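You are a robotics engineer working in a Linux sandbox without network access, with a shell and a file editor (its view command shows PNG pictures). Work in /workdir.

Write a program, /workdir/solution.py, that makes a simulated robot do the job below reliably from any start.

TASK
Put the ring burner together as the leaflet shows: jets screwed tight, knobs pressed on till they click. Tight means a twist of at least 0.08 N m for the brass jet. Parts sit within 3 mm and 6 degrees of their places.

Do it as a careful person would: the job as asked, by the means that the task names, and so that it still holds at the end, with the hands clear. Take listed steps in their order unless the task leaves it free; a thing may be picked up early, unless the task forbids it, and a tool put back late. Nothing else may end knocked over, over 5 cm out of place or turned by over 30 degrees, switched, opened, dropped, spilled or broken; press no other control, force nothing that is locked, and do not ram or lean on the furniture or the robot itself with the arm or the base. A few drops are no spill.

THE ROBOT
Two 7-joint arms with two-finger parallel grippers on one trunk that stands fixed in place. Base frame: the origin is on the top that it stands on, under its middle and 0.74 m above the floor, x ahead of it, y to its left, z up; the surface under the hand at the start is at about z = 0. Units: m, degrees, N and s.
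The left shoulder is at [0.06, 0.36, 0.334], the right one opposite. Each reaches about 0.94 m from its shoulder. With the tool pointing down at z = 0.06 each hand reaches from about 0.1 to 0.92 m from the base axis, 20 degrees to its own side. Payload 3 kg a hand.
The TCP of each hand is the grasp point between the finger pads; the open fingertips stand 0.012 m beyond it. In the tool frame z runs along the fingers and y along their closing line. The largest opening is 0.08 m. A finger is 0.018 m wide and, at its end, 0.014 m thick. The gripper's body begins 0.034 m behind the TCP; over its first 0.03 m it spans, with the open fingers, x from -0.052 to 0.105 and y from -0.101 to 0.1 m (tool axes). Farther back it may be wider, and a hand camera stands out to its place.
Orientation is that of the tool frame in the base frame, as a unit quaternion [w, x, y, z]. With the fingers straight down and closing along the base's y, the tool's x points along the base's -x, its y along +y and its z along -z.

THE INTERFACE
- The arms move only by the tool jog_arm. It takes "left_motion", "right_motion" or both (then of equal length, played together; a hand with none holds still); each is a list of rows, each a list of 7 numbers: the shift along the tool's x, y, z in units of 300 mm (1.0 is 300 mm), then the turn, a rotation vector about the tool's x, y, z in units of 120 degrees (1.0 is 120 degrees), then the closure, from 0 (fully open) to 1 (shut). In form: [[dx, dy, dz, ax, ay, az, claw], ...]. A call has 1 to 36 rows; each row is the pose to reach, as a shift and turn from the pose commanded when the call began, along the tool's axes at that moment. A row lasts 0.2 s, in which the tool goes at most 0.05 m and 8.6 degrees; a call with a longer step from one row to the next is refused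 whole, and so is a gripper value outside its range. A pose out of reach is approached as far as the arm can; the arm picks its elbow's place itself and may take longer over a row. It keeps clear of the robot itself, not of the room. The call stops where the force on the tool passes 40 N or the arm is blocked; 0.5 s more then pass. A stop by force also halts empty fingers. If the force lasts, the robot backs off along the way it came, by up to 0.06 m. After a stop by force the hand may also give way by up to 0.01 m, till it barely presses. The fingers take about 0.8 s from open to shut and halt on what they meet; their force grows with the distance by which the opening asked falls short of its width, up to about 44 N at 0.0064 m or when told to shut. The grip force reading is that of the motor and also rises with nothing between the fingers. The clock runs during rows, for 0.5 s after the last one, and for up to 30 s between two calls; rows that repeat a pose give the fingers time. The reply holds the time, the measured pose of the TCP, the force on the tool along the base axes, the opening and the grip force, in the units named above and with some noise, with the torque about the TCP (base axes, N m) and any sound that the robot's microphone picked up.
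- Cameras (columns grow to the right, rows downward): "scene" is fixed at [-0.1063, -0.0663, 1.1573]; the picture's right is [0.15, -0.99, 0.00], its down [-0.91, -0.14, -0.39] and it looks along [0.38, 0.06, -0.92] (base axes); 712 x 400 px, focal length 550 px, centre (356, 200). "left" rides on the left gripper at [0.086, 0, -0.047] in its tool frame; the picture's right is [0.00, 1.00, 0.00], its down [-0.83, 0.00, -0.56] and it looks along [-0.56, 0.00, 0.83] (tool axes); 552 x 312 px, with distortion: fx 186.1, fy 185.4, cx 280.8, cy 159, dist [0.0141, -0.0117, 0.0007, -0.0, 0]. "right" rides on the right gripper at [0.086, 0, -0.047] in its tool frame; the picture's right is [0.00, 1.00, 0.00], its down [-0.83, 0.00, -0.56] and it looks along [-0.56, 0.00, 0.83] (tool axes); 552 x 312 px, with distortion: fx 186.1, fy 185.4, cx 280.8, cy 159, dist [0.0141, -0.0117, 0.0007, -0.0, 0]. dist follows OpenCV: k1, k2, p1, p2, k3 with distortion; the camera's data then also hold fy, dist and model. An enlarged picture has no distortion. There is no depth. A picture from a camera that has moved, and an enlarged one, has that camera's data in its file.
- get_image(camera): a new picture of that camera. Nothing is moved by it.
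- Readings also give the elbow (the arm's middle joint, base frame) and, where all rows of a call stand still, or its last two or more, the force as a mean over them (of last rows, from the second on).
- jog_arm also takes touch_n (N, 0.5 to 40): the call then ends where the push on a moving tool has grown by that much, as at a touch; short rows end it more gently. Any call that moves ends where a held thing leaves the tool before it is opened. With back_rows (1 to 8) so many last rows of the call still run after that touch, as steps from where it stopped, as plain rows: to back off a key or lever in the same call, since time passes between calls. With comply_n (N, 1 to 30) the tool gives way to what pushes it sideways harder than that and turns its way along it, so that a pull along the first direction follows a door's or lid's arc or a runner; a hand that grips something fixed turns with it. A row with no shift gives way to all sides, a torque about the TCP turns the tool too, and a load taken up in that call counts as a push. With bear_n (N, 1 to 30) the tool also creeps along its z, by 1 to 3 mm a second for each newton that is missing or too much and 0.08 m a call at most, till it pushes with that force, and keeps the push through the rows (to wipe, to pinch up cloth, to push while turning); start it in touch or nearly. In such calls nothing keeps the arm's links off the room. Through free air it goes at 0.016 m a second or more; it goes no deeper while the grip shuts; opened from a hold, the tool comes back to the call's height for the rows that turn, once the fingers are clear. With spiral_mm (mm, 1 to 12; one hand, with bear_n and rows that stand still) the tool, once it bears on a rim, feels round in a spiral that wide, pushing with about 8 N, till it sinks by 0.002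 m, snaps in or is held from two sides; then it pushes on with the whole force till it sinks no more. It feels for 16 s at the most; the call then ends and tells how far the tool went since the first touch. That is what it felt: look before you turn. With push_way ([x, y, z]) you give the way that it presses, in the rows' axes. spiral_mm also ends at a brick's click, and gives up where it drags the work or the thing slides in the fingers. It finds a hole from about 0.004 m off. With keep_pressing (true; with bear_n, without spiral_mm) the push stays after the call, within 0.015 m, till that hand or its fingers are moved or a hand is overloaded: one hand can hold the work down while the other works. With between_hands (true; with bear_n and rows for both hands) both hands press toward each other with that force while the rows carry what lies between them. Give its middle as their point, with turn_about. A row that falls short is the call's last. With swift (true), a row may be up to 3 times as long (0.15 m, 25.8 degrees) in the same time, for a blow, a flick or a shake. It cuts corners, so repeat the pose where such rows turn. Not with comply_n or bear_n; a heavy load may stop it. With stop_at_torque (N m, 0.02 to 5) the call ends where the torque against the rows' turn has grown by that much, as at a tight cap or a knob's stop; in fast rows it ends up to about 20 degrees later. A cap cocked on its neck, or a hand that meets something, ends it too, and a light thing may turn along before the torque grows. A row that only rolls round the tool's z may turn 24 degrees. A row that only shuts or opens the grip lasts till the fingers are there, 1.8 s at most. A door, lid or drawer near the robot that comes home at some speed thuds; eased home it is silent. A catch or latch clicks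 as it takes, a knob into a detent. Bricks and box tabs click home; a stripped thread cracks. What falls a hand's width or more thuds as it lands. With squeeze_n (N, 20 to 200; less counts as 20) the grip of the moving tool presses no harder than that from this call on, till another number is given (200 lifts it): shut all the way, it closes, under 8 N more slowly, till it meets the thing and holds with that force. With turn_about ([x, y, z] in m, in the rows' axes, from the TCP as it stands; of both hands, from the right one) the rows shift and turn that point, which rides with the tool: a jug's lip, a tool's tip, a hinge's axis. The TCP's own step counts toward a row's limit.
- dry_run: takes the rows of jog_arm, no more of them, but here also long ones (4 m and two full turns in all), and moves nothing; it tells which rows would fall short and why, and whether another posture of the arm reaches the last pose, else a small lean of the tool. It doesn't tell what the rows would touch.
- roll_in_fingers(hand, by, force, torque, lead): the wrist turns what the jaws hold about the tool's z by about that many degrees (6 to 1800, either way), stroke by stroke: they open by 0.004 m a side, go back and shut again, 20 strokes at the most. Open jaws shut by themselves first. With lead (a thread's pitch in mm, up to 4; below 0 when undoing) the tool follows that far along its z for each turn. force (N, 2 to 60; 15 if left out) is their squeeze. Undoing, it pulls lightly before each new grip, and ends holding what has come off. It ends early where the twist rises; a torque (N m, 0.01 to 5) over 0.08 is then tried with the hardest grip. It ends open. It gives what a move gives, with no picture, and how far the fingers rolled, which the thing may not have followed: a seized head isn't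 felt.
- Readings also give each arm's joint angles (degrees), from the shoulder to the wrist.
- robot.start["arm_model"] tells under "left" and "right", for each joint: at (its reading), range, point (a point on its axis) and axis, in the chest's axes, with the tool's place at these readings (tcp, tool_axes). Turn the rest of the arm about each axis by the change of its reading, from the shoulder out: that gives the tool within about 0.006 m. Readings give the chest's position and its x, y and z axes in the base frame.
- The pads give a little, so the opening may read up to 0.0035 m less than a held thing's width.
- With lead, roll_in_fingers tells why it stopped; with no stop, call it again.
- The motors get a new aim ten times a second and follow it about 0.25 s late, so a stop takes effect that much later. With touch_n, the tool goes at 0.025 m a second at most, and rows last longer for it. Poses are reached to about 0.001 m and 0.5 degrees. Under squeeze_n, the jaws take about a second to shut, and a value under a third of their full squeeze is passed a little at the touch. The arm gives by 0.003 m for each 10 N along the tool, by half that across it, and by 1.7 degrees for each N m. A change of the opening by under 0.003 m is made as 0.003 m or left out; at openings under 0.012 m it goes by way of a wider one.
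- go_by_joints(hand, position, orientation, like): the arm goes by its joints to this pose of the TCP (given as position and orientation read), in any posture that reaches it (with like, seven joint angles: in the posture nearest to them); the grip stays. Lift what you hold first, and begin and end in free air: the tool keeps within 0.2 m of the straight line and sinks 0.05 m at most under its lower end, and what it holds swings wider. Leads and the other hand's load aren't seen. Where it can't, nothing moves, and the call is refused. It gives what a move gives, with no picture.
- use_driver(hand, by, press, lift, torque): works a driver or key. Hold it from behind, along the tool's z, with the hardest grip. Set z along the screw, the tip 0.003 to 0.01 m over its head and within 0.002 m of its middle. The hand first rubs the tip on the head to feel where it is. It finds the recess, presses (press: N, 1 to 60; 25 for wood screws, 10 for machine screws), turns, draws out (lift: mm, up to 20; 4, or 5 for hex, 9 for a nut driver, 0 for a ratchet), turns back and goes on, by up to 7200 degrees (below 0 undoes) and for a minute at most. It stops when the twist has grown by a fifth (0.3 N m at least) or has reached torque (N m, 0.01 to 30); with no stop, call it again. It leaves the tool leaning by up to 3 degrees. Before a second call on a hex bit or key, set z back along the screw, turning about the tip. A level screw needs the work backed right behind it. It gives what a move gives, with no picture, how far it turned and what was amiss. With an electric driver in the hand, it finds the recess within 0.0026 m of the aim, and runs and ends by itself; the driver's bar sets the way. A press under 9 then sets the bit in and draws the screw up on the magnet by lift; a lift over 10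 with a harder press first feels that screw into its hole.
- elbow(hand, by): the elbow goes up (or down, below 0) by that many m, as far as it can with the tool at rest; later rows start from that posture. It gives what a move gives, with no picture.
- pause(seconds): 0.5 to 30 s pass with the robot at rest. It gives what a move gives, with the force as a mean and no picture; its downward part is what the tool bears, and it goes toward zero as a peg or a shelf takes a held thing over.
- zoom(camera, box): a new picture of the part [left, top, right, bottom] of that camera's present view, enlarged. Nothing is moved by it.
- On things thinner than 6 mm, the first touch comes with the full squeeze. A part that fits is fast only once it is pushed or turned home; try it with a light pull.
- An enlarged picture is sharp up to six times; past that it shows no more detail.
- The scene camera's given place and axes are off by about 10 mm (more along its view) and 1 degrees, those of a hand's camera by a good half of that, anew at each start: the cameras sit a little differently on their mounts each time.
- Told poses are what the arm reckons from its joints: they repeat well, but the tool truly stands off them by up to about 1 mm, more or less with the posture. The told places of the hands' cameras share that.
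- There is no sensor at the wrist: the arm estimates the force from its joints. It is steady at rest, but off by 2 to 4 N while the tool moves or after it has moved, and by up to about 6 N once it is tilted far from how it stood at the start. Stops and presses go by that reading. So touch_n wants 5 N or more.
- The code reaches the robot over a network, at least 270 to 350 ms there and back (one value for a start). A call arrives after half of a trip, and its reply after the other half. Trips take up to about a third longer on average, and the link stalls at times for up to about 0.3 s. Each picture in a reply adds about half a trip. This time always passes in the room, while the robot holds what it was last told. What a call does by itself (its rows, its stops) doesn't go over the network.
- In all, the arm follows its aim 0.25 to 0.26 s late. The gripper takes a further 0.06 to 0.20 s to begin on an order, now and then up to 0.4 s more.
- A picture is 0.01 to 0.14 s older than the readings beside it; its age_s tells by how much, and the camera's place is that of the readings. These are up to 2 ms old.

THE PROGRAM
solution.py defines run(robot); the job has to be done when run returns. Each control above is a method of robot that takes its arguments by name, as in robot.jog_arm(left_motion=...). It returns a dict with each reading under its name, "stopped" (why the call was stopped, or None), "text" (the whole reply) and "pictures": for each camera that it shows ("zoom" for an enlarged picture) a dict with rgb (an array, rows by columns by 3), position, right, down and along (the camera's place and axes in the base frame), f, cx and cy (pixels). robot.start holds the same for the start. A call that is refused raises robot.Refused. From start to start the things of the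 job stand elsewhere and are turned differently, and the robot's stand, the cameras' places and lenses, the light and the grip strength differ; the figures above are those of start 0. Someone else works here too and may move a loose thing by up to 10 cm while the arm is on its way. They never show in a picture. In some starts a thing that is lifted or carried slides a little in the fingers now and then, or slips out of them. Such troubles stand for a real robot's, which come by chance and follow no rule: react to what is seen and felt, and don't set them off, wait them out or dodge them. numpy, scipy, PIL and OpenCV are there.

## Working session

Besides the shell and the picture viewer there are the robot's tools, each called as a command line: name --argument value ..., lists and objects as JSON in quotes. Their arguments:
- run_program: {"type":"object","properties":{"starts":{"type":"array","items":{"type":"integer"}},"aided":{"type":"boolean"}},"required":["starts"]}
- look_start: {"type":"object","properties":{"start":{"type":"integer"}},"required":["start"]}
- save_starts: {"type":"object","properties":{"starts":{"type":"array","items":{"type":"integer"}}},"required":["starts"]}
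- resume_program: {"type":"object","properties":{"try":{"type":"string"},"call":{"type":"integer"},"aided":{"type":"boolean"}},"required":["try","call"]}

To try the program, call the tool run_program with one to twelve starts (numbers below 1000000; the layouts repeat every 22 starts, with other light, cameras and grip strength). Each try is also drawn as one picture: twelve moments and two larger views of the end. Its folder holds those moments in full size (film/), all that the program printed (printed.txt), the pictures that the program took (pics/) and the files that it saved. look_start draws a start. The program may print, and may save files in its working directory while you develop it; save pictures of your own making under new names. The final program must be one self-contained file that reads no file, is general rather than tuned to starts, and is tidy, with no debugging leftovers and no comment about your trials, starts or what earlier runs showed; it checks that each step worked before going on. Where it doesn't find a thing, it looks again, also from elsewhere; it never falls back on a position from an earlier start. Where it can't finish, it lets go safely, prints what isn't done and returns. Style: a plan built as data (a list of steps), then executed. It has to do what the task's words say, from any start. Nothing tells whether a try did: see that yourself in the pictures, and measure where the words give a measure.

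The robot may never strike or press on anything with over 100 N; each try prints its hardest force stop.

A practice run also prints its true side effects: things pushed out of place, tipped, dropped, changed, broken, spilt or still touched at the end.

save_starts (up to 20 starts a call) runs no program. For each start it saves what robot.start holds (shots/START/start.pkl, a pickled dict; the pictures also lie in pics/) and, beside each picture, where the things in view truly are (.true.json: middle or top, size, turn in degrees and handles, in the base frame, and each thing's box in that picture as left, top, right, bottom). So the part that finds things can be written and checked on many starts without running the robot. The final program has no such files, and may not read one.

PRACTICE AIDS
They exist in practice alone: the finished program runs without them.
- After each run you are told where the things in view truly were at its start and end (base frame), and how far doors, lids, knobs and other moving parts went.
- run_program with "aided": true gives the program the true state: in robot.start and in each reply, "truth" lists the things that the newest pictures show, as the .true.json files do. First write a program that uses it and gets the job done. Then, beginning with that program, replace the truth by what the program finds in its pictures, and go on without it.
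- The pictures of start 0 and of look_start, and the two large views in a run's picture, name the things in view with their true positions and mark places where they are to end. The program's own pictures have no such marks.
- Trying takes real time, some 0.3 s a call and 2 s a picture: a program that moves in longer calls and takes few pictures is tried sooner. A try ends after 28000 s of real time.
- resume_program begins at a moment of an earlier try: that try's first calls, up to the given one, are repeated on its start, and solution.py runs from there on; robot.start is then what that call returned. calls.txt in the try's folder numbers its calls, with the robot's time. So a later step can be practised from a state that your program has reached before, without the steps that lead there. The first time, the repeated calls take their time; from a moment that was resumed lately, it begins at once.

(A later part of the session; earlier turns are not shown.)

```bash
cd /workdir && cat src/h_moves.py; cat hook.py; cat mk.py; cat lg
```

```text
# ---------------------------------------------------------------- choosing grips and ways

HOVER = 55 * MM
TABLE = np.stack(np.meshgrid(np.arange(0.04, 0.72, CELL), np.arange(-0.84, 0.76, CELL)), -1).reshape(-1, 2)
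ANY_LEAN = [lean for lean in range(-175, 181, 5) if abs(lean) <= 70 or lean % 15 == 0]
UPRIGHT, LYING = 0, 90
# The tool comes to the hover pose in the posture q and goes on to the final pose with its fingers at the gap.
# The part, so wide between the pads, has the pose held_at in the tool's frame.
Move = namedtuple("Move", "cost arm q hover final gap width held_at")


def nudged(move, final):
    """The move with a slightly different final pose, or None where that is far from its own."""
    if close(final, move.final, 8, 6):
        return move._replace(final=final, hover=shifted(final, move.hover[:3, 3] - move.final[:3, 3]))
    return None


def varied(options, count):
    """So many of the first moves, leaving out those that are much like an earlier one."""
    given = []
    for move in options:
        if not any(move.arm is other.arm and np.abs(move.q - other.q).max() < 0.6 for other in given):
            given.append(move)
            yield move
            if len(given) == count:
                return


def grip_poses(grip):
    """Tool poses in a part's frame, and what each costs."""
    found = []
    for tip, lean, degrees, side, skew in itertools.product(*grip[1:-1]):
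        height = tip + 6 * abs(np.cos(np.radians(lean))) + 9 * abs(np.sin(np.radians(lean)))
        T = mm(R=turn(Z, degrees)) @ mm(0, side, height, turn(Y, 180 + lean)) @ mm(z=-6, R=turn(Z, skew))
        found.append((T, abs(lean) / 15 + 1.5 * grip.tips.index(tip) + min(skew % 90, -skew % 90) / 5))
    return map(np.array, zip(*found))


def hand_costs(poses, gap, bodies, own=(), least=0.7):
    """What it costs that the hand comes near things at these poses; infinite where it touches them or its own part."""
    fingers, costs = finger_points(gap), np.zeros(len(poses))
    tips = fingers[:, 2] > 7 * MM
    for points, needed, ample in (fingers[tips], least, 0.7), (PALM.skin(10 * MM), 3, 15), (fingers[~tips], least, 5):
        for chunk in np.array_split(np.flatnonzero(np.isfinite(costs)), len(poses) // 200 + 1):
            if len(chunk):
                placed = apply(poses[chunk], points)
                room = np.minimum(clearance(placed, bodies), placed[..., 2].min(1)) / MM
                free = np.minimum(room, clearance(placed, own) / MM) > needed
                costs[chunk] += np.where(free, 3 * np.maximum(1 - room / ample, 0), np.inf)
    return costs


def moves(room, arms, finals, backs, costs, gap, width, holds):
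    """Moves that reach the cheaper final poses from their hover poses (so far back), the best first."""
    order, hovers = np.argsort(costs)[:min(720, np.isfinite(costs).sum())], shifted(finals, backs)
    holds, found = np.broadcast_to(holds, finals.shape), {arm: [] for arm in arms}
    for arm, first in itertools.product(arms, range(0, len(order), 72)):
        if len(found[arm]) > 5:
            continue
        chosen = order[first:first + 72]
        q, strains = room.postures(arm, finals[chosen])
        q, good = room.follow(arm, q, hovers[chosen])
        places = hovers[chosen, :3, 3]
        rises, outward = np.maximum(TRAVEL_HEIGHT - places[:, 2:], 0), unit((places - arm.links.shoulder) * (1, 1, 0))
        good &= np.isfinite(strains) & np.any(
            [room.follow(arm, q, shifted(hovers[chosen], rises * (Z + lean * outward)))[1] for lean in (0, 0.7)], axis=0)
        for index, posture, strain in zip(chosen[good], q[good], strains[good]):
            way = np.abs(posture - arm.q).max()
            cost = costs[index] + strain + min(2.0, 3 * way) + 0.15 * way
            cost += 6 * sum(move.arm is arm and close(move.final, finals[index], 25, 20) for move in room.shunned)
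            found[arm].append(Move(cost, arm, posture, hovers[index], finals[index], gap, width, holds[index]))
    return sorted(itertools.chain(*found.values()), key=lambda move: move.cost)


def picks(room, kind, T, grip, bodies, price=lambda held_at: 0.0):
    """Moves that bring the open fingers round a part at T; the price of a hold says how well it serves later."""
    poses, costs = grip_poses(grip)
    centred = T @ poses
    possible = (centred[:, 2, 2] < -0.3) & (np.abs(centred[:, 2, 1]) < (0.45 if abs(T[2, 2]) > 0.7 else 0.15))
    centred, costs = centred[possible], costs[possible] + 4 * np.abs(centred[possible, 2, 1])
    lifts = np.array([0, 1.5, 3, 4.5][:2 if T[2, 2] > 0.99 else 4])
    centred = np.vstack([shifted(centred, lift * MM * Z) for lift in lifts])
    holds = np.linalg.inv(centred) @ T
    costs = (costs + lifts[:, None]).ravel() + [price(held_at) for held_at in holds]
    centred, holds, costs = (column[np.isfinite(costs)] for column in (centred, holds, costs))
    for rank, (margin, sweep) in enumerate(grip.openings if len(costs) else ()):
        finals, gap = centred @ mm(y=sweep), (grip.width + 2 * (margin + abs(sweep))) * MM
        total = costs + 2 * rank + hand_costs(finals, gap, bodies, [(kind.shape, T)])
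        if sweep:
            total += hand_costs(finals, grip.width * MM, bodies)
            total[np.abs(headroom(kind.shape, finals @ holds, bodies) - headroom(kind.shape, T, bodies)) > MM] = np.inf
        yield from moves(room, room.arms, finals, -HOVER * finals[:, :3, 2], total, gap, grip.width * MM, holds)


def seating_costs(kind, finals, gap, bodies, least=-1.2):
    return hand_costs(shifted(finals, kind.stop * MM * Z), gap, bodies, least=least)


def seatings(room, arm, kind, held_at, width, seat, bodies):
    """Moves that put a held part on its seat."""
    if angle(held_at[:3, 2], -Z) > max(abs(lean) for grip in kind.grips for lean in grip.leans) + 5:
        return []
    finals = np.array([seat @ mm(R=turn(Z, degrees)) @ inverse(held_at) for degrees in kind.turns])
    gap, back = width + kind.slack * MM, (kind.entry + 22) * MM * Z
    return moves(room, [arm], finals, back, seating_costs(kind, finals, gap, bodies), gap, width, held_at)


def righting(kind, held_at, aim):
    """The tool's tilt that sets a held part down nearest to the aimed tilt, and how far it stays off it."""
    hand = np.vstack([finger_corners(0), PALM.creases[0]])
    tilts = np.arange(-70, 71, 2.5)
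    ups = np.c_[np.sin(np.radians(tilts)), np.zeros(len(tilts)), -np.cos(np.radians(tilts))]
    needed = np.where(hand[:, 2] > 0, 0.8 * MM, 6 * MM)
    free = (ups @ hand.T - needed).min(1) > (ups @ apply(held_at, kind.shape.creases[0][::5]).T).min(1)
    misses = np.where(free, np.abs(np.degrees(np.arccos(np.clip(ups @ held_at[:3, 2], -1, 1))) - aim), np.inf)
    best = np.argmin(misses + np.abs(tilts) / 10)
    return tilts[best], misses[best]


def free_spots(room, shape, near, bodies):
    """Level places on the board or the table with room around them, spread out, the nearest first."""
    spots = floors(TABLE[(TABLE[:, 0] > 0.16) & (TABLE[:, 0] < 0.52) & (np.abs(TABLE[:, 1]) < 0.66)], bodies)
    spots = spots[spots[:, 2] < BOARD_TOP + 2 * MM]
    ring = circle(shape.radius + 10 * MM, 0, 10 * MM)[0]
    under = clearance((spots[:, None] + ring - 2 * MM * Z)[..., None, :], [(BOARD, room.board)]) < 0
    level = under.all(1) | (spots[:, 2] < 2 * MM) & ~under.any(1)
    around = np.vstack([circle(radius * shape.radius, z * MM, 10 * MM)[0] for z in (15, 60) for radius in (0.1, 0.5, 1)])
    others = [body for body in bodies if body[0] is not BOARD]
    chosen = []
    for spot in sorted(spots[level & (clearance(spots[:, None] + around, others) > 22 * MM)],
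                       key=lambda spot: np.linalg.norm(spot - near)):
        if len(chosen) < 14 and all(np.linalg.norm(spot - other) > 35 * MM + 5 * MM * len(chosen) for other in chosen):
            chosen.append(spot)
    return chosen


def set_downs(room, arm, kind, held_at, width, tilt, spot, bodies):
    """Moves that put a held part down on the spot, with the tool at that tilt."""
    finals = np.array([resting(kind.shape, pointing_down(yaw, tilt) @ held_at[:3, :3], spot) @ inverse(held_at)
                       for yaw in range(0, 360, 20)])
    gap = width + 12 * MM
    return moves(room, [arm], finals, 30 * MM * Z, hand_costs(finals, gap, bodies), gap, width, held_at)


def come_to_rest(kind, T, aim):
    """The pose that a part takes when it is let go at T, close to the aimed tilt."""
    R = swing(T[:3, 2], Z if aim == UPRIGHT else T[:3, 2] * (1, 1, 0)) @ T[:3, :3]
    ground = np.r_[apply(T, kind.shape.middle)[:2], apply(T, kind.shape.creases[0])[:, 2].min()]
    return turned_right(kind, resting(kind.shape, R, ground), [], [])


class Planner:
    """Chooses how a part gets to its seat: straight from where it lies, or by way of setting it down anew."""

    def __init__(self, room, kind, seat, bodies):
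        self.room, self.kind, self.seat, self.bodies = room, kind, seat, bodies + room.barred
        self.onward, self.handy = {}, {}

    def can_come(self, move):
        """Whether the empty hand gets to the move."""
        return Passage(self.room, move.arm, self.bodies, move.gap).route(Room.parked(move.arm), move.q) is not None

    def can_carry(self, q, move):
        """Whether the loaded hand gets from the posture q to the move."""
        passage = Passage(self.room, move.arm, self.bodies, move.width, self.kind, move.held_at)
        return passage.route(passage.raised(q), move.q) is not None

    def seating(self, arm, q, held_at, width):
        """The best move that takes the held part from the posture q to its seat, or None."""
        options = seatings(self.room, arm, self.kind, held_at, width, self.seat, self.bodies)
        return next((move for move in options[:2] + options[2::3][:3] if self.can_carry(q, move)), None)

    def seating_cost(self, move):
        axes = move.held_at[:3, 2:].round(3).ravel(), move.held_at[:3, 0].round(1) * (self.kind.turns != ALL_ROUND)
        key = (move.arm, *np.concatenate(axes))
        if key not in self.onward:
            options = seatings(self.room, move.arm, self.kind, move.held_at, move.width, self.seat, self.bodies)
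            self.onward[key] = options[0].cost if options else np.inf
        return self.onward[key]

    def direct(self, T):
        """The best move that takes the part at T in a hold in which it can be seated, or None."""
        best = None
        for rank, grip in enumerate(self.kind.grips):
            bound = best.cost - 1 if best else np.inf
            if bound < 6 + 3 * rank:
                break
            options = [move._replace(cost=move.cost + 2 * rank + self.seating_cost(move) / 2)
                       for move in itertools.islice(picks(self.room, self.kind, T, grip, self.bodies), 40)]
            options = sorted((move for move in options if move.cost < bound), key=lambda move: move.cost)
            best = next((move for move in varied(options, 4)
                         if self.can_come(move) and self.seating(move.arm, move.q, move.held_at, move.width)), best)
        return best

    def righting_picks(self, T, aim):
        """Moves that take the part at T in a hold in which it can be set down at the aimed tilt."""

        def price(held_at):
            miss = righting(self.kind, held_at, aim)[1]
            return miss / 5 if miss < self.kind.steady - 4 else np.inf

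        usual, length = self.kind.grips[0], 2 * self.kind.shape.middle[2] / MM
        grips = [usual]
        if self.kind.sway == ANY_SWAY:
            sweep = (FULL_GAP / MM - usual.width) / 2 - 2.5
            grips = [usual._replace(leans=ANY_LEAN)]
            grips += [grips[0]._replace(openings=[(2.5, share * sweep) for share in (-0.5, 0.5, -1, 1)])]
        if aim == LYING:
            grips[1:1] = [usual._replace(leans=(-90, 90), skews=(-30, -15, 15, 30), openings=((9, 0),)),
                          Grip(length, (length / 2 - 9,), (-90, 90), skews=(75, 90, 105), openings=((7, 0),))]
        for grip in grips:
            yield from varied(picks(self.room, self.kind, T, grip, self.bodies, price), 4)

    @cached_property
    def spots(self):
        return free_spots(self.room, self.kind.shape, self.seat[:3, 3], self.bodies)

    def is_handy(self, T, aim):
        """Whether a part that was set down at T at the aimed tilt can be taken on from there."""
        key = tuple(T[:3, 2:].round(2).ravel())
        if key not in self.handy:
            self.handy[key] = self.direct(T) if aim == UPRIGHT else self.indirect(T, [UPRIGHT])
        return self.handy[key] is not None

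    def put_down(self, arm, q, held_at, width, aim, anyhow=False):
        """The best move from the posture q that sets the part down at the aimed tilt in a handy place, or anyhow."""
        tilt, miss = righting(self.kind, held_at, aim)
        if miss >= self.kind.steady and not anyhow:
            return None
        options = [move._replace(cost=move.cost + 0.2 * rank + 2 * choice) for rank, spot in enumerate(self.spots)
                   for choice, move in enumerate(varied(
                       set_downs(self.room, arm, self.kind, held_at, width, tilt, spot, self.bodies), 2))]
        handy = (move for move in sorted(options, key=lambda move: move.cost)
                 if anyhow or self.is_handy(come_to_rest(self.kind, move.final @ held_at, aim), aim))
        return next((move for move in itertools.islice(handy, 4) if self.can_carry(q, move)), None)

    def parking(self, arm, anyhow):
        """The best move that sets the arm's part down, upright if its hold allows that, and the aimed tilt."""
        upright = righting(self.kind, arm.held_at, UPRIGHT)[1] < self.kind.steady
        for aim, forced in [(UPRIGHT if upright else LYING, False)] + anyhow * [(UPRIGHT, True)]:
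            if move := self.put_down(arm, arm.q, arm.held_at, arm.held_width, aim, forced):
                return move, aim
        return None, None

    def indirect(self, T, aims=(UPRIGHT, LYING)):
        """The best move that takes the part at T so that it can be set down in a handier way, or None."""
        for aim in aims if self.kind.sway == ANY_SWAY and T[2, 2] < 0.7 else [UPRIGHT]:
            for move in self.righting_picks(T, aim):
                if self.can_come(move) and self.put_down(move.arm, move.q, move.held_at, move.width, aim):
                    return move._replace(cost=move.cost + 10 + aim)
        return None
# ---- dev hook (not part of the final program)
import base64, pickle, time, traceback, zlib
DEV = pickle.loads(zlib.decompress(base64.b85decode(DEVDATA)))
NAMES={'mixing tube':'tube','copper air collar':'collar','burner ring':'burner ring','centre burner cup':'cup','brass flame ring':'flame ring','brass flame cap':'flame cap','pan support':'pan support','brass jet':'jet'}
class D: n=0; t=0; truth=[]; views=[]; depth=0; f=open('log.txt','w'); job=None; cpu=time.process_time()
def log(*a): print(f'{D.n:4d} {D.t:6.1f} '+' '*D.depth+' '.join(map(str,a)),file=D.f,flush=True)
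def f3(v): return '('+' '.join(f'{x*1000:.1f}' for x in v)+')'
def fT(T): return 'None' if T is None else f3(T[:3,3])+f' t{angle(T[:3,2],Z):.1f}'
class Spy:
    def __init__(s,r): s.r=r; s.start=r.start; s.Refused=r.Refused
    def __getattr__(s,name):
        def call(**k):
            D.n+=1
            try: rep=getattr(s.r,name)(**k)
            except s.Refused as e: log('REFUSED',name,e,np.round(k.get('like',0)).astype(int).tolist()); raise
            D.t=rep.get('time',D.t)
            if rep.get('truth'): D.truth=rep['truth']
            if name not in('zoom','dry_run'):
                h=k.get('hand') or ('left' if 'left_motion' in k else 'right')
                opt={a:(np.round(b,2).tolist() if a=='push_way' else b) for a,b in k.items() if a not in('left_motion','right_motion','hand','position','orientation','like')}
                w,*xyz=rep[h+'_orientation']; R=Rotation.from_quat([*xyz,w]).as_matrix()
                extra=[l for l in rep['text'].split('\n') if not any(l.startswith(p) for p in("head pan","left joints","right joints",'left_','right_','time','chest','truth'))]
                log('.',name[:4],h[0],len(k.get(h+'_motion',[])) or '',opt or '',f3(rep[h+'_position']),f't{angle(R[:,2],-Z):.0f}','F',np.round(rep[h+'_contact_force']).astype(int).tolist(),f"g{rep[h+'_finger_gap']*1000:.1f}",'q'+','.join(str(round(x)) for x in rep[h+'_joint angles'])+f" off{np.abs(np.subtract(rep[h+'_joint angles'],k['like'])).max():.0f}" if name=='go_by_joints' else '',rep['stopped'] or '',' '.join(extra)[:400])
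            return rep
        return call
def versus(kind,T):
    tt=[x for x in D.truth if isinstance(x,dict) and NAMES.get(x['name'])==kind.name]
    if T is None or not tt: return ''
    m=apply(T,kind.shape.middle); b=min(tt,key=lambda x:np.linalg.norm(m-x['centre']))
    return f"err {f3(m-b['centre'])} true tilt {b['tilt']}" if np.linalg.norm(m-b['centre'])<0.04 else 'no truth near'
def note(tag,arm,kind,T):
    D.views.append(dict(n=D.n,tag=tag,hand=arm.name,T=arm.T,q=arm.q,gap=arm.gap,mount=arm.mount,kind=kind.name,pose=T,frame=D.job.room.frame,board=D.job.room.board,held=arm.held and (arm.held.kind.name,arm.held_at),
        things=[(t.kind.name,t.T,t.fitted) for t in D.job.room.things],holders=list(D.job.room.holders),oq=D.job.room.other(arm).q,truth=D.truth))
    pickle.dump(D.views,open('views.pkl','wb'))
def trace(cls,name,after=None):
    raw=cls.__dict__[name]; fn=getattr(cls,name)
    def w(*a,**k):
        log('>',name,*[x.name for x in a if isinstance(x,Step)]); D.depth+=1; r=None; t=time.process_time()
        try: r=fn(*a,**k); return r
        except Setback as e: log('! '+str(e)); raise
        finally:
            D.depth-=1
            if after:
                try: after(r,*a[1:])
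                except Exception as e: log('hook',repr(e))
            if time.process_time()-t>8: log('< cpu',name,round(time.process_time()-t))
    setattr(cls,name,w)
def a_spot(r,arm,th): log('= spot',fT(th.T),versus(th.kind,th.T)); note('spot',arm,th.kind,th.T)
def a_held(r,arm): T=arm.T@arm.held_at; log('= held',f3(arm.held_at[:3,3]),np.degrees(arm.held_at[:3,2]).round(1),versus(arm.held.kind,T)); note('held',arm,arm.held.kind,T)
def a_seat(r,arm,step): log('= seat off',f3(r[:3,3]-(D.job.room.frame@step.seat)[:3,3])); note('seat',arm,step.kind,r)
def a_check(r,arm,step,th): log('= check',th.T is not None and f3(th.T[:3,3]-(D.job.room.frame@step.seat)[:3,3]),fT(th.T),versus(th.kind,th.T)); note('check',arm,th.kind,th.T)
def a_plan(r,*a): log('= plan',*((r[0].arm.name,f'cost {r[0].cost:.1f} final',f3(r[0].final[:3,3]),f'tilt {np.degrees(np.arcsin(r[0].final[2,0])):.0f} gap {r[0].gap*1000:.0f}','q',np.degrees(r[0].q).round().astype(int).tolist()) if r and r[0] else ['none']))
for n,a in dict(take_stock=None,spot=a_spot,measure_held=a_held,measure_seat=a_seat,grasp=None,let_go=None,set_down=None,bring=None,lower=None,check=a_check,fit_part=None).items(): trace(Job,n,a)
trace(Job,'taking',a_plan)
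real_run=run
def run(robot):
    t0=time.time(); key=tuple(np.round(robot.start['left_position'],3))+tuple(np.round(robot.start['right_position'],3)); c=DEV.get(key); spy=Spy(robot); init=Job.__init__; carry=Job.carry_out
    def new_init(s,*a):
        init(s,*a); D.job=s
        if c and CACHE:
            for arm in s.room.arms: arm.mount=c['mount'][arm.name]
            s.room.board=s.room.frame=c['frame']
            for name,Ts in c['found'].items():
                for T in Ts:
                    s.room.things.append(Thing(KINDS[name],T))
                    if name=='pan support': s.room.holders.append(resting(HOLDER,swing(T[:3,2],Z)@T[:3,:3],np.r_[T[:2,3],BOARD_TOP]))
    def new_carry(s,step):
        if c and c['s'] in ONLY and not any(w in step.name for w in ONLY[c['s']]): return
        if time.time()-t0>LIMIT: raise Setback('dev time limit')
        try: carry(s,step)
        except Setback as e:
            if not GO_ON: raise
            print('GIVEN UP',step.name,e)
    Job.__init__=new_init; Job.carry_out=new_carry
    try: real_run(spy)
    except Exception: print(traceback.format_exc()[-900:]); log(traceback.format_exc())
    print(f'real {time.time()-t0:.0f} cpu {time.process_time()-D.cpu:.0f} sim {D.t:.0f} calls {D.n}')
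"""python mk.py 'python settings' : builds solution.py with the dev hook"""
import sys,pickle,zlib,base64,numpy as np,dev,os
dev.load(globals(),'a')
if not os.path.exists('data/keys.pkl'):
    K={}
    for s in range(22):
        st=pickle.load(open(f'data/survey{s}.pkl','rb'))['start']; K[s]=tuple(np.round(st['left_position'],3))+tuple(np.round(st['right_position'],3))
    pickle.dump(K,open('data/keys.pkl','wb'))
K=pickle.load(open('data/keys.pkl','rb')); assert len(set(K.values()))==22; C={}
for s in range(22):
    m={h:pickle.load(open(f'data/mount{s}{h}.pkl','rb')) for h in('left','right')}
    C[K[s]]=dict(s=s,mount={h:m[h][0] for h in m},frame=blend(m['left'][1],m['right'][1],[.5])[0],found=pickle.load(open(f'data/found{s}.pkl','rb')))
s=dev.source()+f"\n\nDEVDATA={base64.b85encode(zlib.compress(pickle.dumps(C)))!r}\nCACHE=True; GO_ON=True; ONLY={{}}; LIMIT=3000\n"+open('hook.py').read()+'\n'+'\n'.join(sys.argv[1:])+'\n'
compile(s,'solution.py','exec'); open('solution.py','w').write(s); print('built',len(s))
#!/bin/bash
# lg run start from to : compact log
awk -v a=${3:-0} -v b=${4:-99999} '$1>=a && $1<=b' runs/$1_start$2/log.txt | sed 's/ *\(left\|right\) joints allow[^]]*\]//; s/(the readings are from after the stop); the commanded pose is now the measured one//; s/stopped (\(left\|right\) hand): //g; s/head pan[^]]*\]//; s/  */ /g; s/^ //' | grep -v '> taking\|> measure\|> spot' | cut -c1-${W:-190}
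```

```bash
cd /workdir && W=330 ./lg 017 0 | head -70
```

```text
0 0.0 > fit_part right knob
0 0.0 = plan left cost 5.4 final (146.4 -159.2 13.9) tilt -0 gap 44 q [-29, 37, -48, 128, 49, 36, 21]
1 4.7 . go_b r (252.1 -838.3 292.5) t3 F [-1, -1, 3] g80.0 q13,-17,-78,128,-17,56,1 off1 
2 6.1 . jog_ l 1 (543.8 195.1 334.0) t0 F [0, 0, 0] g44.1 
3 9.0 . go_b l (145.9 -159.4 182.4) t0 F [0, 1, -1] g44.1 q13,24,68,130,-32,45,-32 off0 
4 11.6 . jog_ l 9 (146.5 -159.4 69.0) t0 F [0, 0, -1] g44.1 
5 11.6 = spot (145.8 -158.4 0.4) t0.3 
5 11.6 > grasp
6 14.0 . jog_ l 1 (146.4 -158.3 69.1) t0 F [1, -1, 0] g44.1 
8 17.3 . jog_ l 11 {'touch_n': 10} (145.7 -158.6 13.9) t0 F [0, 1, 1] g44.1 
9 19.2 . jog_ l 1 (145.7 -158.5 14.3) t0 F [0, 2, 2] g30.8 
10 21.3 . jog_ l 6 (146.2 -158.0 49.6) t0 F [-1, -1, 0] g30.8 
10 21.3 > bring right knob
11 23.7 . jog_ l 7 (145.3 -157.5 184.1) t0 F [1, 0, 1] g30.8 
12 26.2 . go_b l (232.7 -121.1 190.8) t6 F [0, 1, 0] g30.8 q48,9,22,129,-5,49,-51 off2 
13 27.8 . go_b l (236.4 -69.0 183.8) t0 F [2, 1, -1] g30.8 q60,0,8,144,0,36,-37 off8 
14 30.0 . jog_ l 7 (236.7 -69.2 93.9) t0 F [2, -2, 0] g30.8 
15 30.0 = held (0.6 -0.5 14.1) [ 0.5 -0.4 -57.3] 
17 30.0 = seat off (-0.2 0.8 0.1)
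18 33.1 . jog_ l 1 (236.7 -69.2 94.0) t1 F [0, 0, 1] g30.8 
20 35.0 . jog_ l 4 (237.0 -69.2 75.2) t1 F [-1, 1, 1] g30.8 
20 35.0 > lower right knob
21 38.5 . jog_ l 13 {'bear_n': 10, 'push_way': [-0.01, 0.01, 1.0]} (237.5 -69.7 61.9) t0 F [1, 4, 10] g30.8 
22 41.5 . jog_ l 11 {'bear_n': 20, 'push_way': [-0.0, 0.01, 1.0]} (237.6 -69.8 61.7) t0 F [-1, 6, 21] g30.8 
23 44.5 . jog_ l 11 {'bear_n': 30, 'push_way': [-0.0, 0.0, 1.0]} (237.1 -69.2 60.3) t0 F [-5, 12, 31] g30.8 heard: snap
23 44.5 > let_go
24 46.1 . jog_ l 1 (237.0 -69.2 60.3) t0 F [0, -1, 1] g41.0 
25 47.9 . jog_ l 5 (236.9 -69.3 71.5) t1 F [1, 0, -1] g41.0 
26 50.0 . jog_ l 6 (236.9 -69.3 123.3) t0 F [0, 1, 0] g41.0 
26 50.0 ! the right knob did not click
26 50.0 > fit_part right knob
26 50.0 = plan left cost 2.7 final (236.7 -68.3 60.2) tilt -0 gap 44 q [-67, 9, 0, 145, 0, 25, 67]
27 51.8 . jog_ l 3 (237.5 -69.4 182.4) t0 F [0, 1, -1] g41.0 
28 53.3 . jog_ l 1 (237.5 -69.3 182.3) t0 F [0, 2, -1] g44.1 
29 55.0 . go_b l (236.4 -68.2 182.7) t0 F [1, 0, -2] g44.1 q63,0,5,144,0,36,-67 off5 
30 57.1 . jog_ l 6 (236.7 -68.0 115.1) t0 F [2, 1, 0] g44.1 
31 57.1 = spot (237.0 -68.4 46.6) t0.2 
31 57.1 > grasp
32 60.7 . jog_ l 1 (236.6 -68.0 115.2) t0 F [2, 2, 0] g44.1 
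34 64.0 . jog_ l 11 {'touch_n': 10} (236.7 -68.4 61.0) t0 F [0, 0, -1] g44.1 
35 65.5 . jog_ l 1 (237.2 -68.9 61.0) t0 F [3, -2, -1] g32.8 
35 65.5 > lower right knob
36 67.7 . jog_ l 7 {'bear_n': 10, 'push_way': [-0.0, -0.0, 1.0]} (237.2 -68.9 61.0) t0 F [0, 1, 9] g32.4 
37 70.7 . jog_ l 11 {'bear_n': 20, 'push_way': [0.0, -0.01, 1.0]} (237.2 -69.1 60.9) t0 F [-2, 6, 22] g32.4 
38 73.7 . jog_ l 11 {'bear_n': 30, 'push_way': [0.0, -0.01, 1.0]} (237.1 -69.2 60.6) t0 F [-3, 8, 30] g32.4 
38 73.7 > let_go
39 75.3 . jog_ l 1 (237.0 -69.1 60.5) t0 F [-1, 1, -2] g43.3 
40 77.1 . jog_ l 5 (237.0 -68.3 70.4) t0 F [1, 0, 1] g43.3 
41 79.2 . jog_ l 6 (236.3 -68.7 122.9) t1 F [0, 1, 0] g43.3 
41 79.2 ! the right knob did not click
41 79.2 > fit_part right knob
41 79.2 = plan left cost 2.9 final (237.3 -69.0 60.2) tilt -0 gap 44 q [-67, 10, -1, 145, 0, 25, 98]
42 81.0 . jog_ l 3 (236.0 -67.4 183.0) t1 F [2, -1, 1] g43.3 
43 82.8 . go_b l (237.6 -68.0 182.4) t1 F [0, 0, 0] g43.3 q63,0,5,144,1,36,-98 off4 
44 84.8 . jog_ l 6 (237.2 -68.5 115.0) t1 F [1, -1, 1] g43.3 
45 84.8 = spot (237.0 -68.8 46.4) t0.1 
45 84.8 > grasp
46 87.8 . jog_ l 1 (237.2 -68.6 115.2) t0 F [0, 1, 1] g43.3 
48 91.3 . jog_ l 12 {'touch_n': 10} (236.9 -68.7 60.5) t0 F [2, -1, 1] g43.3 
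49 92.7 . jog_ l 1 (237.0 -69.1 60.8) t0 F [3, -3, 0] g32.8 
49 92.7 > lower right knob
50 95.0 . jog_ l 7 {'bear_n': 10, 'push_way': [-0.0, -0.0, 1.0]} (237.0 -69.1 60.8) t0 F [2, 1, 8] g32.8 
51 98.0 . jog_ l 11 {'bear_n': 20, 'push_way': [-0.0, -0.0, 1.0]} (237.0 -69.2 60.7) t0 F [0, 5, 19] g32.8 
52 101.0 . jog_ l 11 {'bear_n': 30, 'push_way': [-0.0, -0.0, 1.0]} (236.9 -69.4 60.6) t0 F [-3, 10, 32] g32.8 
52 101.0 > let_go
53 102.6 . jog_ l 1 (237.0 -69.2 60.5) t0 F [2, 0, 0] g43.7 
54 104.4 . jog_ l 5 (237.1 -69.0 71.2) t0 F [2, 0, 0] g43.7 
55 106.5 . jog_ l 6 (237.2 -68.9 122.5) t0 F [-1, 0, 0] g43.7 
55 106.5 ! the right knob did not click
55 106.5 > fit_part right knob
```

```bash
cd /workdir && grep -H "heard" runs/017_start*/log.txt | sed 's/ *\(left\|right\) joints allow[^]]*\]//; s/  */ /g' | cut -c1-220; echo; grep -h "heard" runs/01[0-6]*/log.txt | sed 's/.*heard/heard/' | sort | uniq -c
```

```text
runs/017_start0/log.txt: 23 44.5 . jog_ l 11 {'bear_n': 30, 'push_way': [-0.0, 0.0, 1.0]} (237.1 -69.2 60.3) t0 F [-5, 12, 31] g30.8 heard: snap
runs/017_start0/log.txt: 135 264.7 . jog_ l 5 (235.4 -69.7 193.6) t0 F [1, 1, 1] g30.8 heard: pop
runs/017_start0/log.txt: 148 294.0 . jog_ l 11 {'bear_n': 30, 'push_way': [0.09, -0.01, 1.0]} (230.7 -66.1 63.2) t5 F [-3, 8, 29] g30.8 heard: snap
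runs/017_start11/log.txt: 21 58.5 . jog_ l 11 {'bear_n': 30, 'push_way': [0.24, -0.02, 0.97]} (239.9 -267.2 65.6) t14 F [-5, 12, 29] g32.5 heard: snap
runs/017_start11/log.txt: 212 435.9 . go_b l (230.7 -270.3 199.7) t2 F [-1, 0, -1] g0.0 q51,30,28,101,-19,55,-24 off87 stopped (left hand): the held thing left the tool; the commanded pose is now the measured one heard: 
runs/017_start2/log.txt: 31 73.7 . jog_ r 13 {'bear_n': 10, 'push_way': [-0.48, 0.01, 0.88]} (239.9 -266.1 63.9) t29 F [-4, -5, 8] g33.0 heard: snap
runs/017_start2/log.txt: 150 324.8 . jog_ l 6 (236.1 -267.1 95.7) t0 F [0, 1, -1] g32.9 heard: pop stops so far: 1, the hardest at 40 N
runs/017_start2/log.txt: 210 466.1 . jog_ l 11 {'bear_n': 30, 'push_way': [0.01, 0.0, 1.0]} (234.5 -265.7 54.8) t1 F [-4, 7, 26] g32.4 heard: snap stops so far: 1, the hardest at 40 N
runs/017_start2/log.txt: 223 492.3 . jog_ l 6 (234.2 -263.6 93.4) t1 F [0, 0, 0] g31.5 heard: pop stops so far: 1, the hardest at 40 N
runs/017_start2/log.txt: 378 844.6 . jog_ l 11 {'bear_n': 30, 'push_way': [0.21, -0.03, 0.98]} (234.3 -261.5 66.1) t12 F [-4, 12, 28] g30.9 heard: snap stops so far: 1, the hardest at 40 N
runs/017_start2/log.txt: 393 872.6 . jog_ l 5 (235.3 -256.3 195.4) t15 F [1, -1, -2] g31.6 heard: pop stops so far: 1, the hardest at 40 N
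runs/017_start21/log.txt: 22 42.6 . jog_ l 11 {'bear_n': 30, 'push_way': [-0.01, -0.01, 1.0]} (237.1 -118.8 60.6) t1 F [-4, 12, 29] g32.8 heard: snap
runs/017_start21/log.txt: 203 376.4 . jog_ l 6 (233.2 -119.2 95.6) t0 F [0, 2, -1] g33.1 heard: pop stops so far: 1, the hardest at 41 N
runs/017_start21/log.txt: 238 451.9 . jog_ l 11 {'bear_n': 20, 'push_way': [-0.0, -0.01, 1.0]} (230.8 -116.0 60.2) t0 F [-2, 14, 23] g31.0 heard: snap stops so far: 1, the hardest at 41 N
runs/017_start9/log.txt: 114 362.5 . go_b r (418.2 -223.4 190.3) t13 F [1, -1, -1] g0.0 q-34,-15,57,149,11,52,-24 off55 stopped (right hand): the held thing left the tool; the commanded pose is now the measured one heard

      1 heard: thud stops so far: 1 stopped in row 7 (right hand): the held thing left the tool; the commanded pose is now the measured one
```

```bash
cd /workdir && for s in 2 11 21; do echo "== $s"; W=200 ./lg 017 $s | grep -n "bear_n\|!\|fit_part\|= held\|= seat\|= spot\|force" | head -42 | cut -d: -f2-; done
```

```text
== 2
0 0.0 > fit_part right knob
6 17.4 = spot (180.4 -583.7 5.6) t18.5 
10 29.1 = spot (182.1 -583.6 7.8) t25.2 
14 41.1 = spot (181.5 -583.6 7.0) t23.0 
25 65.3 = held (-3.5 0.1 17.8) [ 27.4 -0.4 -50.3] 
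27 65.3 = seat off (-1.0 -0.9 -3.4)
31 73.7 . jog_ r 13 {'bear_n': 10, 'push_way': [-0.48, 0.01, 0.88]} (239.9 -266.1 63.9) t29 F [-4, -5, 8] g33.0 heard: snap
32 76.7 . jog_ r 11 {'bear_n': 20, 'push_way': [-0.48, 0.01, 0.88]} (240.0 -265.9 63.5) t29 F [-4, -6, 17] g33.0 
33 79.7 . jog_ r 11 {'bear_n': 30, 'push_way': [-0.48, 0.01, 0.88]} (240.5 -265.3 60.1) t29 F [-5, -5, 29] g33.1 
36 85.3 ! the right knob did not click
36 85.3 < cpu fit_part 17
36 85.3 > fit_part right knob
47 109.5 = spot (237.0 -267.7 46.8) t0.2 
52 120.5 . jog_ l 7 {'bear_n': 10, 'push_way': [0.0, 0.0, 1.0]} (237.4 -267.9 61.3) t0 F [0, 2, 10] g31.6 
53 123.5 . jog_ l 11 {'bear_n': 20, 'push_way': [0.0, 0.0, 1.0]} (237.4 -268.1 61.1) t1 F [0, 6, 20] g31.5 
54 126.6 . jog_ l 11 {'bear_n': 30, 'push_way': [0.01, -0.0, 1.0]} (237.0 -268.3 60.4) t1 F [-1, 11, 30] g31.3 
57 132.0 ! the right knob did not click
57 132.0 > fit_part right knob
61 137.7 = spot (237.5 -267.8 47.0) t0.2 
66 148.6 . jog_ l 7 {'bear_n': 10, 'push_way': [0.0, -0.0, 1.0]} (238.0 -268.3 61.4) t0 F [1, 1, 10] g32.4 
67 151.6 . jog_ l 11 {'bear_n': 20, 'push_way': [0.0, -0.0, 1.0]} (238.0 -268.4 61.4) t0 F [0, 6, 19] g32.4 
68 154.6 . jog_ l 11 {'bear_n': 30, 'push_way': [0.0, -0.01, 1.0]} (237.5 -268.6 60.4) t0 F [-3, 10, 30] g32.3 
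71 160.1 ! the right knob did not click
71 160.1 > fit_part right knob
75 165.9 = spot (237.8 -268.0 46.9) t0.1 
80 176.1 . jog_ l 7 {'bear_n': 10, 'push_way': [-0.0, 0.0, 1.0]} (237.7 -268.6 61.2) t0 F [0, -1, 9] g33.0 
81 179.1 . jog_ l 11 {'bear_n': 20, 'push_way': [-0.0, -0.0, 1.0]} (237.8 -268.6 61.2) t0 F [-1, 5, 20] g33.0 
82 182.2 . jog_ l 11 {'bear_n': 30, 'push_way': [-0.0, -0.0, 1.0]} (237.9 -268.7 60.7) t0 F [-2, 11, 32] g33.0 
84 185.1 . jog_ l 5 (237.2 -268.0 50.5) t0 F [1, -1, 1] g43.0 stopped in row 3 (left hand): the force on the tool passed its limit at 40 N stops so far: 1, the hardest at 40 N stopped in row 3 (left h
84 185.1 ! the right knob did not click
84 185.1 > fit_part right knob
89 195.8 = spot (235.6 -268.1 47.3) t0.3 
94 206.4 . jog_ l 7 {'bear_n': 10, 'push_way': [0.0, 0.0, 1.0]} (235.7 -268.4 62.1) t0 F [0, 4, 10] g32.3 stops so far: 1, the hardest at 40 N
95 209.4 . jog_ l 11 {'bear_n': 20, 'push_way': [0.0, 0.0, 1.0]} (235.7 -268.4 62.1) t0 F [0, 6, 20] g32.3 stops so far: 1, the hardest at 40 N
96 212.4 . jog_ l 11 {'bear_n': 30, 'push_way': [0.0, 0.0, 1.0]} (235.8 -268.4 60.5) t0 F [-2, 12, 29] g31.8 stops so far: 1, the hardest at 40 N
99 217.8 ! the right knob did not click
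99 217.8 > fit_part right knob
104 230.3 = spot (236.3 -268.7 47.0) t0.2 
109 240.7 . jog_ l 7 {'bear_n': 10, 'push_way': [-0.0, -0.0, 1.0]} (236.5 -268.9 60.9) t0 F [1, 3, 10] g31.6 stops so far: 1, the hardest at 40 N
110 243.7 . jog_ l 11 {'bear_n': 20, 'push_way': [-0.01, 0.0, 1.0]} (236.4 -269.1 60.7) t0 F [1, 7, 20] g31.6 stops so far: 1, the hardest at 40 N
111 246.8 . jog_ l 11 {'bear_n': 30, 'push_way': [-0.01, -0.0, 1.0]} (236.4 -269.3 60.5) t0 F [-1, 11, 30] g31.3 stops so far: 1, the hardest at 40 N
114 252.2 ! the right knob did not click
== 11
0 0.0 > fit_part right knob
4 26.1 = spot (169.2 -271.4 0.5) t0.3 
11 38.4 = held (2.7 -0.3 19.3) [-13. 0.4 -55.8] 
13 38.4 = seat off (0.2 -0.2 -0.3)
17 46.9 . jog_ l 13 {'bear_n': 10, 'push_way': [0.23, -0.01, 0.97]} (238.6 -268.4 76.3) t13 F [-3, 3, 9] g32.5 
18 49.9 . jog_ l 11 {'bear_n': 10, 'push_way': [0.23, -0.01, 0.97]} (238.7 -268.4 76.3) t13 F [-3, 3, 10] g32.5 
19 52.5 . jog_ l 6 {'bear_n': 10, 'push_way': [0.23, -0.01, 0.97], 'spiral_mm': 3} (239.0 -267.3 68.2) t14 F [-1, 1, 0] g32.5 stopped in row 6 (left hand): it sank and bears again, or is held from two
20 55.5 . jog_ l 11 {'bear_n': 20, 'push_way': [0.24, -0.03, 0.97]} (239.4 -267.7 66.8) t14 F [-4, 9, 20] g32.5 
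21 58.5 . jog_ l 11 {'bear_n': 30, 'push_way': [0.24, -0.02, 0.97]} (239.9 -267.2 65.6) t14 F [-5, 12, 29] g32.5 heard: snap
24 64.6 ! the right knob did not click
24 64.6 < cpu fit_part 18
24 64.6 > fit_part right knob
29 71.5 = spot (237.9 -268.9 46.4) t0.6 
34 81.7 . jog_ l 7 {'bear_n': 10, 'push_way': [0.0, -0.01, 1.0]} (237.9 -268.6 60.3) t1 F [-2, 4, 10] g31.1 
35 84.8 . jog_ l 11 {'bear_n': 20, 'push_way': [-0.0, -0.01, 1.0]} (237.9 -268.7 60.2) t0 F [-3, 11, 23] g31.1 
36 87.8 . jog_ l 11 {'bear_n': 30, 'push_way': [0.0, -0.01, 1.0]} (237.9 -268.8 60.2) t0 F [-6, 12, 28] g31.1 
39 93.3 ! the right knob did not click
39 93.3 > fit_part right knob
43 99.2 = spot (238.1 -269.6 46.6) t0.2 
48 109.2 . jog_ l 7 {'bear_n': 10, 'push_way': [-0.0, -0.0, 1.0]} (238.2 -269.7 60.8) t0 F [-2, 2, 9] g32.5 
49 112.2 . jog_ l 11 {'bear_n': 20, 'push_way': [-0.0, -0.0, 1.0]} (238.3 -269.8 60.8) t0 F [-3, 7, 18] g32.5 
50 115.2 . jog_ l 11 {'bear_n': 30, 'push_way': [-0.0, 0.0, 1.0]} (238.3 -269.9 60.7) t0 F [-4, 12, 29] g32.5 
53 120.7 ! the right knob did not click
53 120.7 > fit_part right knob
57 127.1 = spot (238.1 -269.2 46.9) t0.1 
62 137.9 . jog_ l 7 {'bear_n': 10, 'push_way': [-0.0, -0.0, 1.0]} (237.6 -268.5 60.8) t0 F [-5, 7, 9] g32.9 
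63 140.9 . jog_ l 11 {'bear_n': 20, 'push_way': [-0.0, -0.0, 1.0]} (237.6 -268.5 60.8) t0 F [-6, 13, 21] g32.9 
64 143.9 . jog_ l 11 {'bear_n': 30, 'push_way': [-0.0, -0.0, 1.0]} (237.5 -268.7 60.3) t0 F [-8, 17, 30] g32.9 
67 149.4 ! the right knob did not click
67 149.4 > fit_part right knob
71 155.1 = spot (237.7 -268.8 46.9) t0.3 
76 166.1 . jog_ l 7 {'bear_n': 10, 'push_way': [-0.0, -0.0, 1.0]} (237.0 -268.5 60.8) t0 F [-6, 4, 11] g32.5 
77 169.2 . jog_ l 11 {'bear_n': 20, 'push_way': [-0.0, 0.0, 1.0]} (237.0 -268.6 60.8) t0 F [-8, 8, 19] g32.5 
78 172.2 . jog_ l 11 {'bear_n': 30, 'push_way': [-0.0, -0.0, 1.0]} (237.0 -269.0 60.3) t0 F [-8, 13, 31] g32.5 
81 177.7 ! the right knob did not click
81 177.7 > fit_part right knob
86 186.1 = spot (236.6 -269.1 47.2) t0.3 
91 196.7 . jog_ l 7 {'bear_n': 10, 'push_way': [-0.0, -0.0, 1.0]} (236.6 -269.7 61.4) t0 F [-4, 6, 11] g32.5 
92 199.7 . jog_ l 11 {'bear_n': 20, 'push_way': [-0.01, -0.0, 1.0]} (236.6 -269.8 61.4) t0 F [-5, 10, 20] g32.5 
93 202.8 . jog_ l 11 {'bear_n': 30, 'push_way': [-0.01, -0.0, 1.0]} (236.8 -269.7 60.1) t0 F [-5, 13, 31] g32.5 
95 205.9 . jog_ l 5 (237.0 -269.1 50.1) t0 F [0, -2, 1] g43.4 stopped in row 3 (left hand): the force on the tool passed its limit at 40 N stops so far: 1, the hardest at 40 N stopped in row 3 (left h
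95 205.9 ! the right knob did not click
== 21
0 0.0 > fit_part right knob
5 11.9 = spot (158.2 -182.8 0.8) t0.2 
14 27.9 = held (0.6 -1.3 14.0) [ 0.7 0.4 -57.3] 
16 27.9 = seat off (-0.2 1.2 -0.2)
20 36.6 . jog_ l 13 {'bear_n': 10, 'push_way': [-0.01, -0.01, 1.0]} (237.3 -119.4 62.1) t1 F [0, 4, 9] g32.8 
21 39.6 . jog_ l 11 {'bear_n': 20, 'push_way': [-0.01, -0.01, 1.0]} (237.3 -119.5 61.8) t1 F [1, 8, 19] g32.8 
22 42.6 . jog_ l 11 {'bear_n': 30, 'push_way': [-0.01, -0.01, 1.0]} (237.1 -118.8 60.6) t1 F [-4, 12, 29] g32.8 heard: snap
25 48.6 ! the right knob did not click
25 48.6 > fit_part right knob
30 55.6 = spot (236.2 -117.5 46.6) t0.2 
35 66.5 . jog_ l 7 {'bear_n': 10, 'push_way': [-0.0, -0.0, 1.0]} (237.0 -117.5 60.6) t0 F [2, 3, 10] g32.4 
36 69.5 . jog_ l 11 {'bear_n': 20, 'push_way': [-0.0, -0.0, 1.0]} (237.0 -117.5 60.6) t0 F [0, 7, 20] g32.4 
37 72.5 . jog_ l 11 {'bear_n': 30, 'push_way': [-0.0, -0.01, 1.0]} (237.0 -117.7 60.4) t0 F [-1, 11, 30] g32.4 
40 78.2 ! the right knob did not click
40 78.2 > fit_part right knob
44 83.8 = spot (235.9 -117.7 46.6) t0.4 
49 94.4 . jog_ l 7 {'bear_n': 10, 'push_way': [-0.01, -0.0, 1.0]} (235.9 -117.6 60.9) t1 F [-1, 5, 10] g31.3 
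50 97.5 . jog_ l 11 {'bear_n': 20, 'push_way': [-0.01, -0.01, 1.0]} (236.1 -117.7 60.7) t0 F [-3, 9, 20] g31.0 
51 100.5 . jog_ l 11 {'bear_n': 30, 'push_way': [-0.0, -0.01, 1.0]} (236.1 -117.9 60.5) t0 F [-4, 13, 30] g31.0 
54 106.0 ! the right knob did not click
54 106.0 > fit_part right knob
58 111.6 = spot (235.8 -118.1 47.0) t0.4 
63 122.3 . jog_ l 7 {'bear_n': 10, 'push_way': [-0.0, -0.01, 1.0]} (235.2 -118.5 61.1) t0 F [0, 4, 10] g32.8 
64 125.3 . jog_ l 11 {'bear_n': 20, 'push_way': [0.0, -0.01, 1.0]} (235.3 -118.6 61.2) t0 F [-2, 6, 19] g32.8 
65 128.3 . jog_ l 11 {'bear_n': 30, 'push_way': [0.0, 0.0, 1.0]} (235.5 -118.9 60.5) t0 F [-4, 10, 30] g32.8 
68 133.8 ! the right knob did not click
68 133.8 > fit_part right knob
72 139.4 = spot (235.7 -118.8 47.0) t0.4 
77 149.8 . jog_ l 7 {'bear_n': 10, 'push_way': [-0.0, -0.01, 1.0]} (236.0 -119.5 60.8) t0 F [-1, 1, 10] g32.8 
78 152.8 . jog_ l 11 {'bear_n': 20, 'push_way': [-0.01, -0.01, 1.0]} (236.1 -119.5 60.8) t0 F [-2, 4, 20] g32.8 
79 155.9 . jog_ l 11 {'bear_n': 30, 'push_way': [-0.01, -0.01, 1.0]} (236.1 -119.7 60.3) t0 F [-3, 9, 29] g32.4 
82 161.3 ! the right knob did not click
82 161.3 > fit_part right knob
86 166.7 = spot (235.8 -119.1 46.9) t0.3 
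91 176.3 . jog_ l 7 {'bear_n': 10, 'push_way': [-0.0, -0.0, 1.0]} (236.6 -119.7 61.1) t0 F [1, 2, 11] g31.0 
92 179.3 . jog_ l 11 {'bear_n': 20, 'push_way': [-0.0, -0.0, 1.0]} (236.6 -119.7 61.1) t0 F [0, 5, 20] g31.0 
93 182.3 . jog_ l 11 {'bear_n': 30, 'push_way': [-0.0, -0.01, 1.0]} (236.6 -119.8 61.0) t0 F [-1, 8, 29] g31.0 
96 187.8 ! the right knob did not click
96 187.8 > fit_part right knob
100 196.8 = spot (236.8 -118.5 46.9) t0.2 
105 207.3 . jog_ l 7 {'bear_n': 10, 'push_way': [0.0, 0.0, 1.0]} (237.4 -118.9 61.3) t0 F [-2, 5, 9] g31.0 
106 210.3 . jog_ l 11 {'bear_n': 20, 'push_way': [0.01, 0.0, 1.0]} (237.4 -118.9 61.3) t0 F [-3, 6, 19] g31.0 
```

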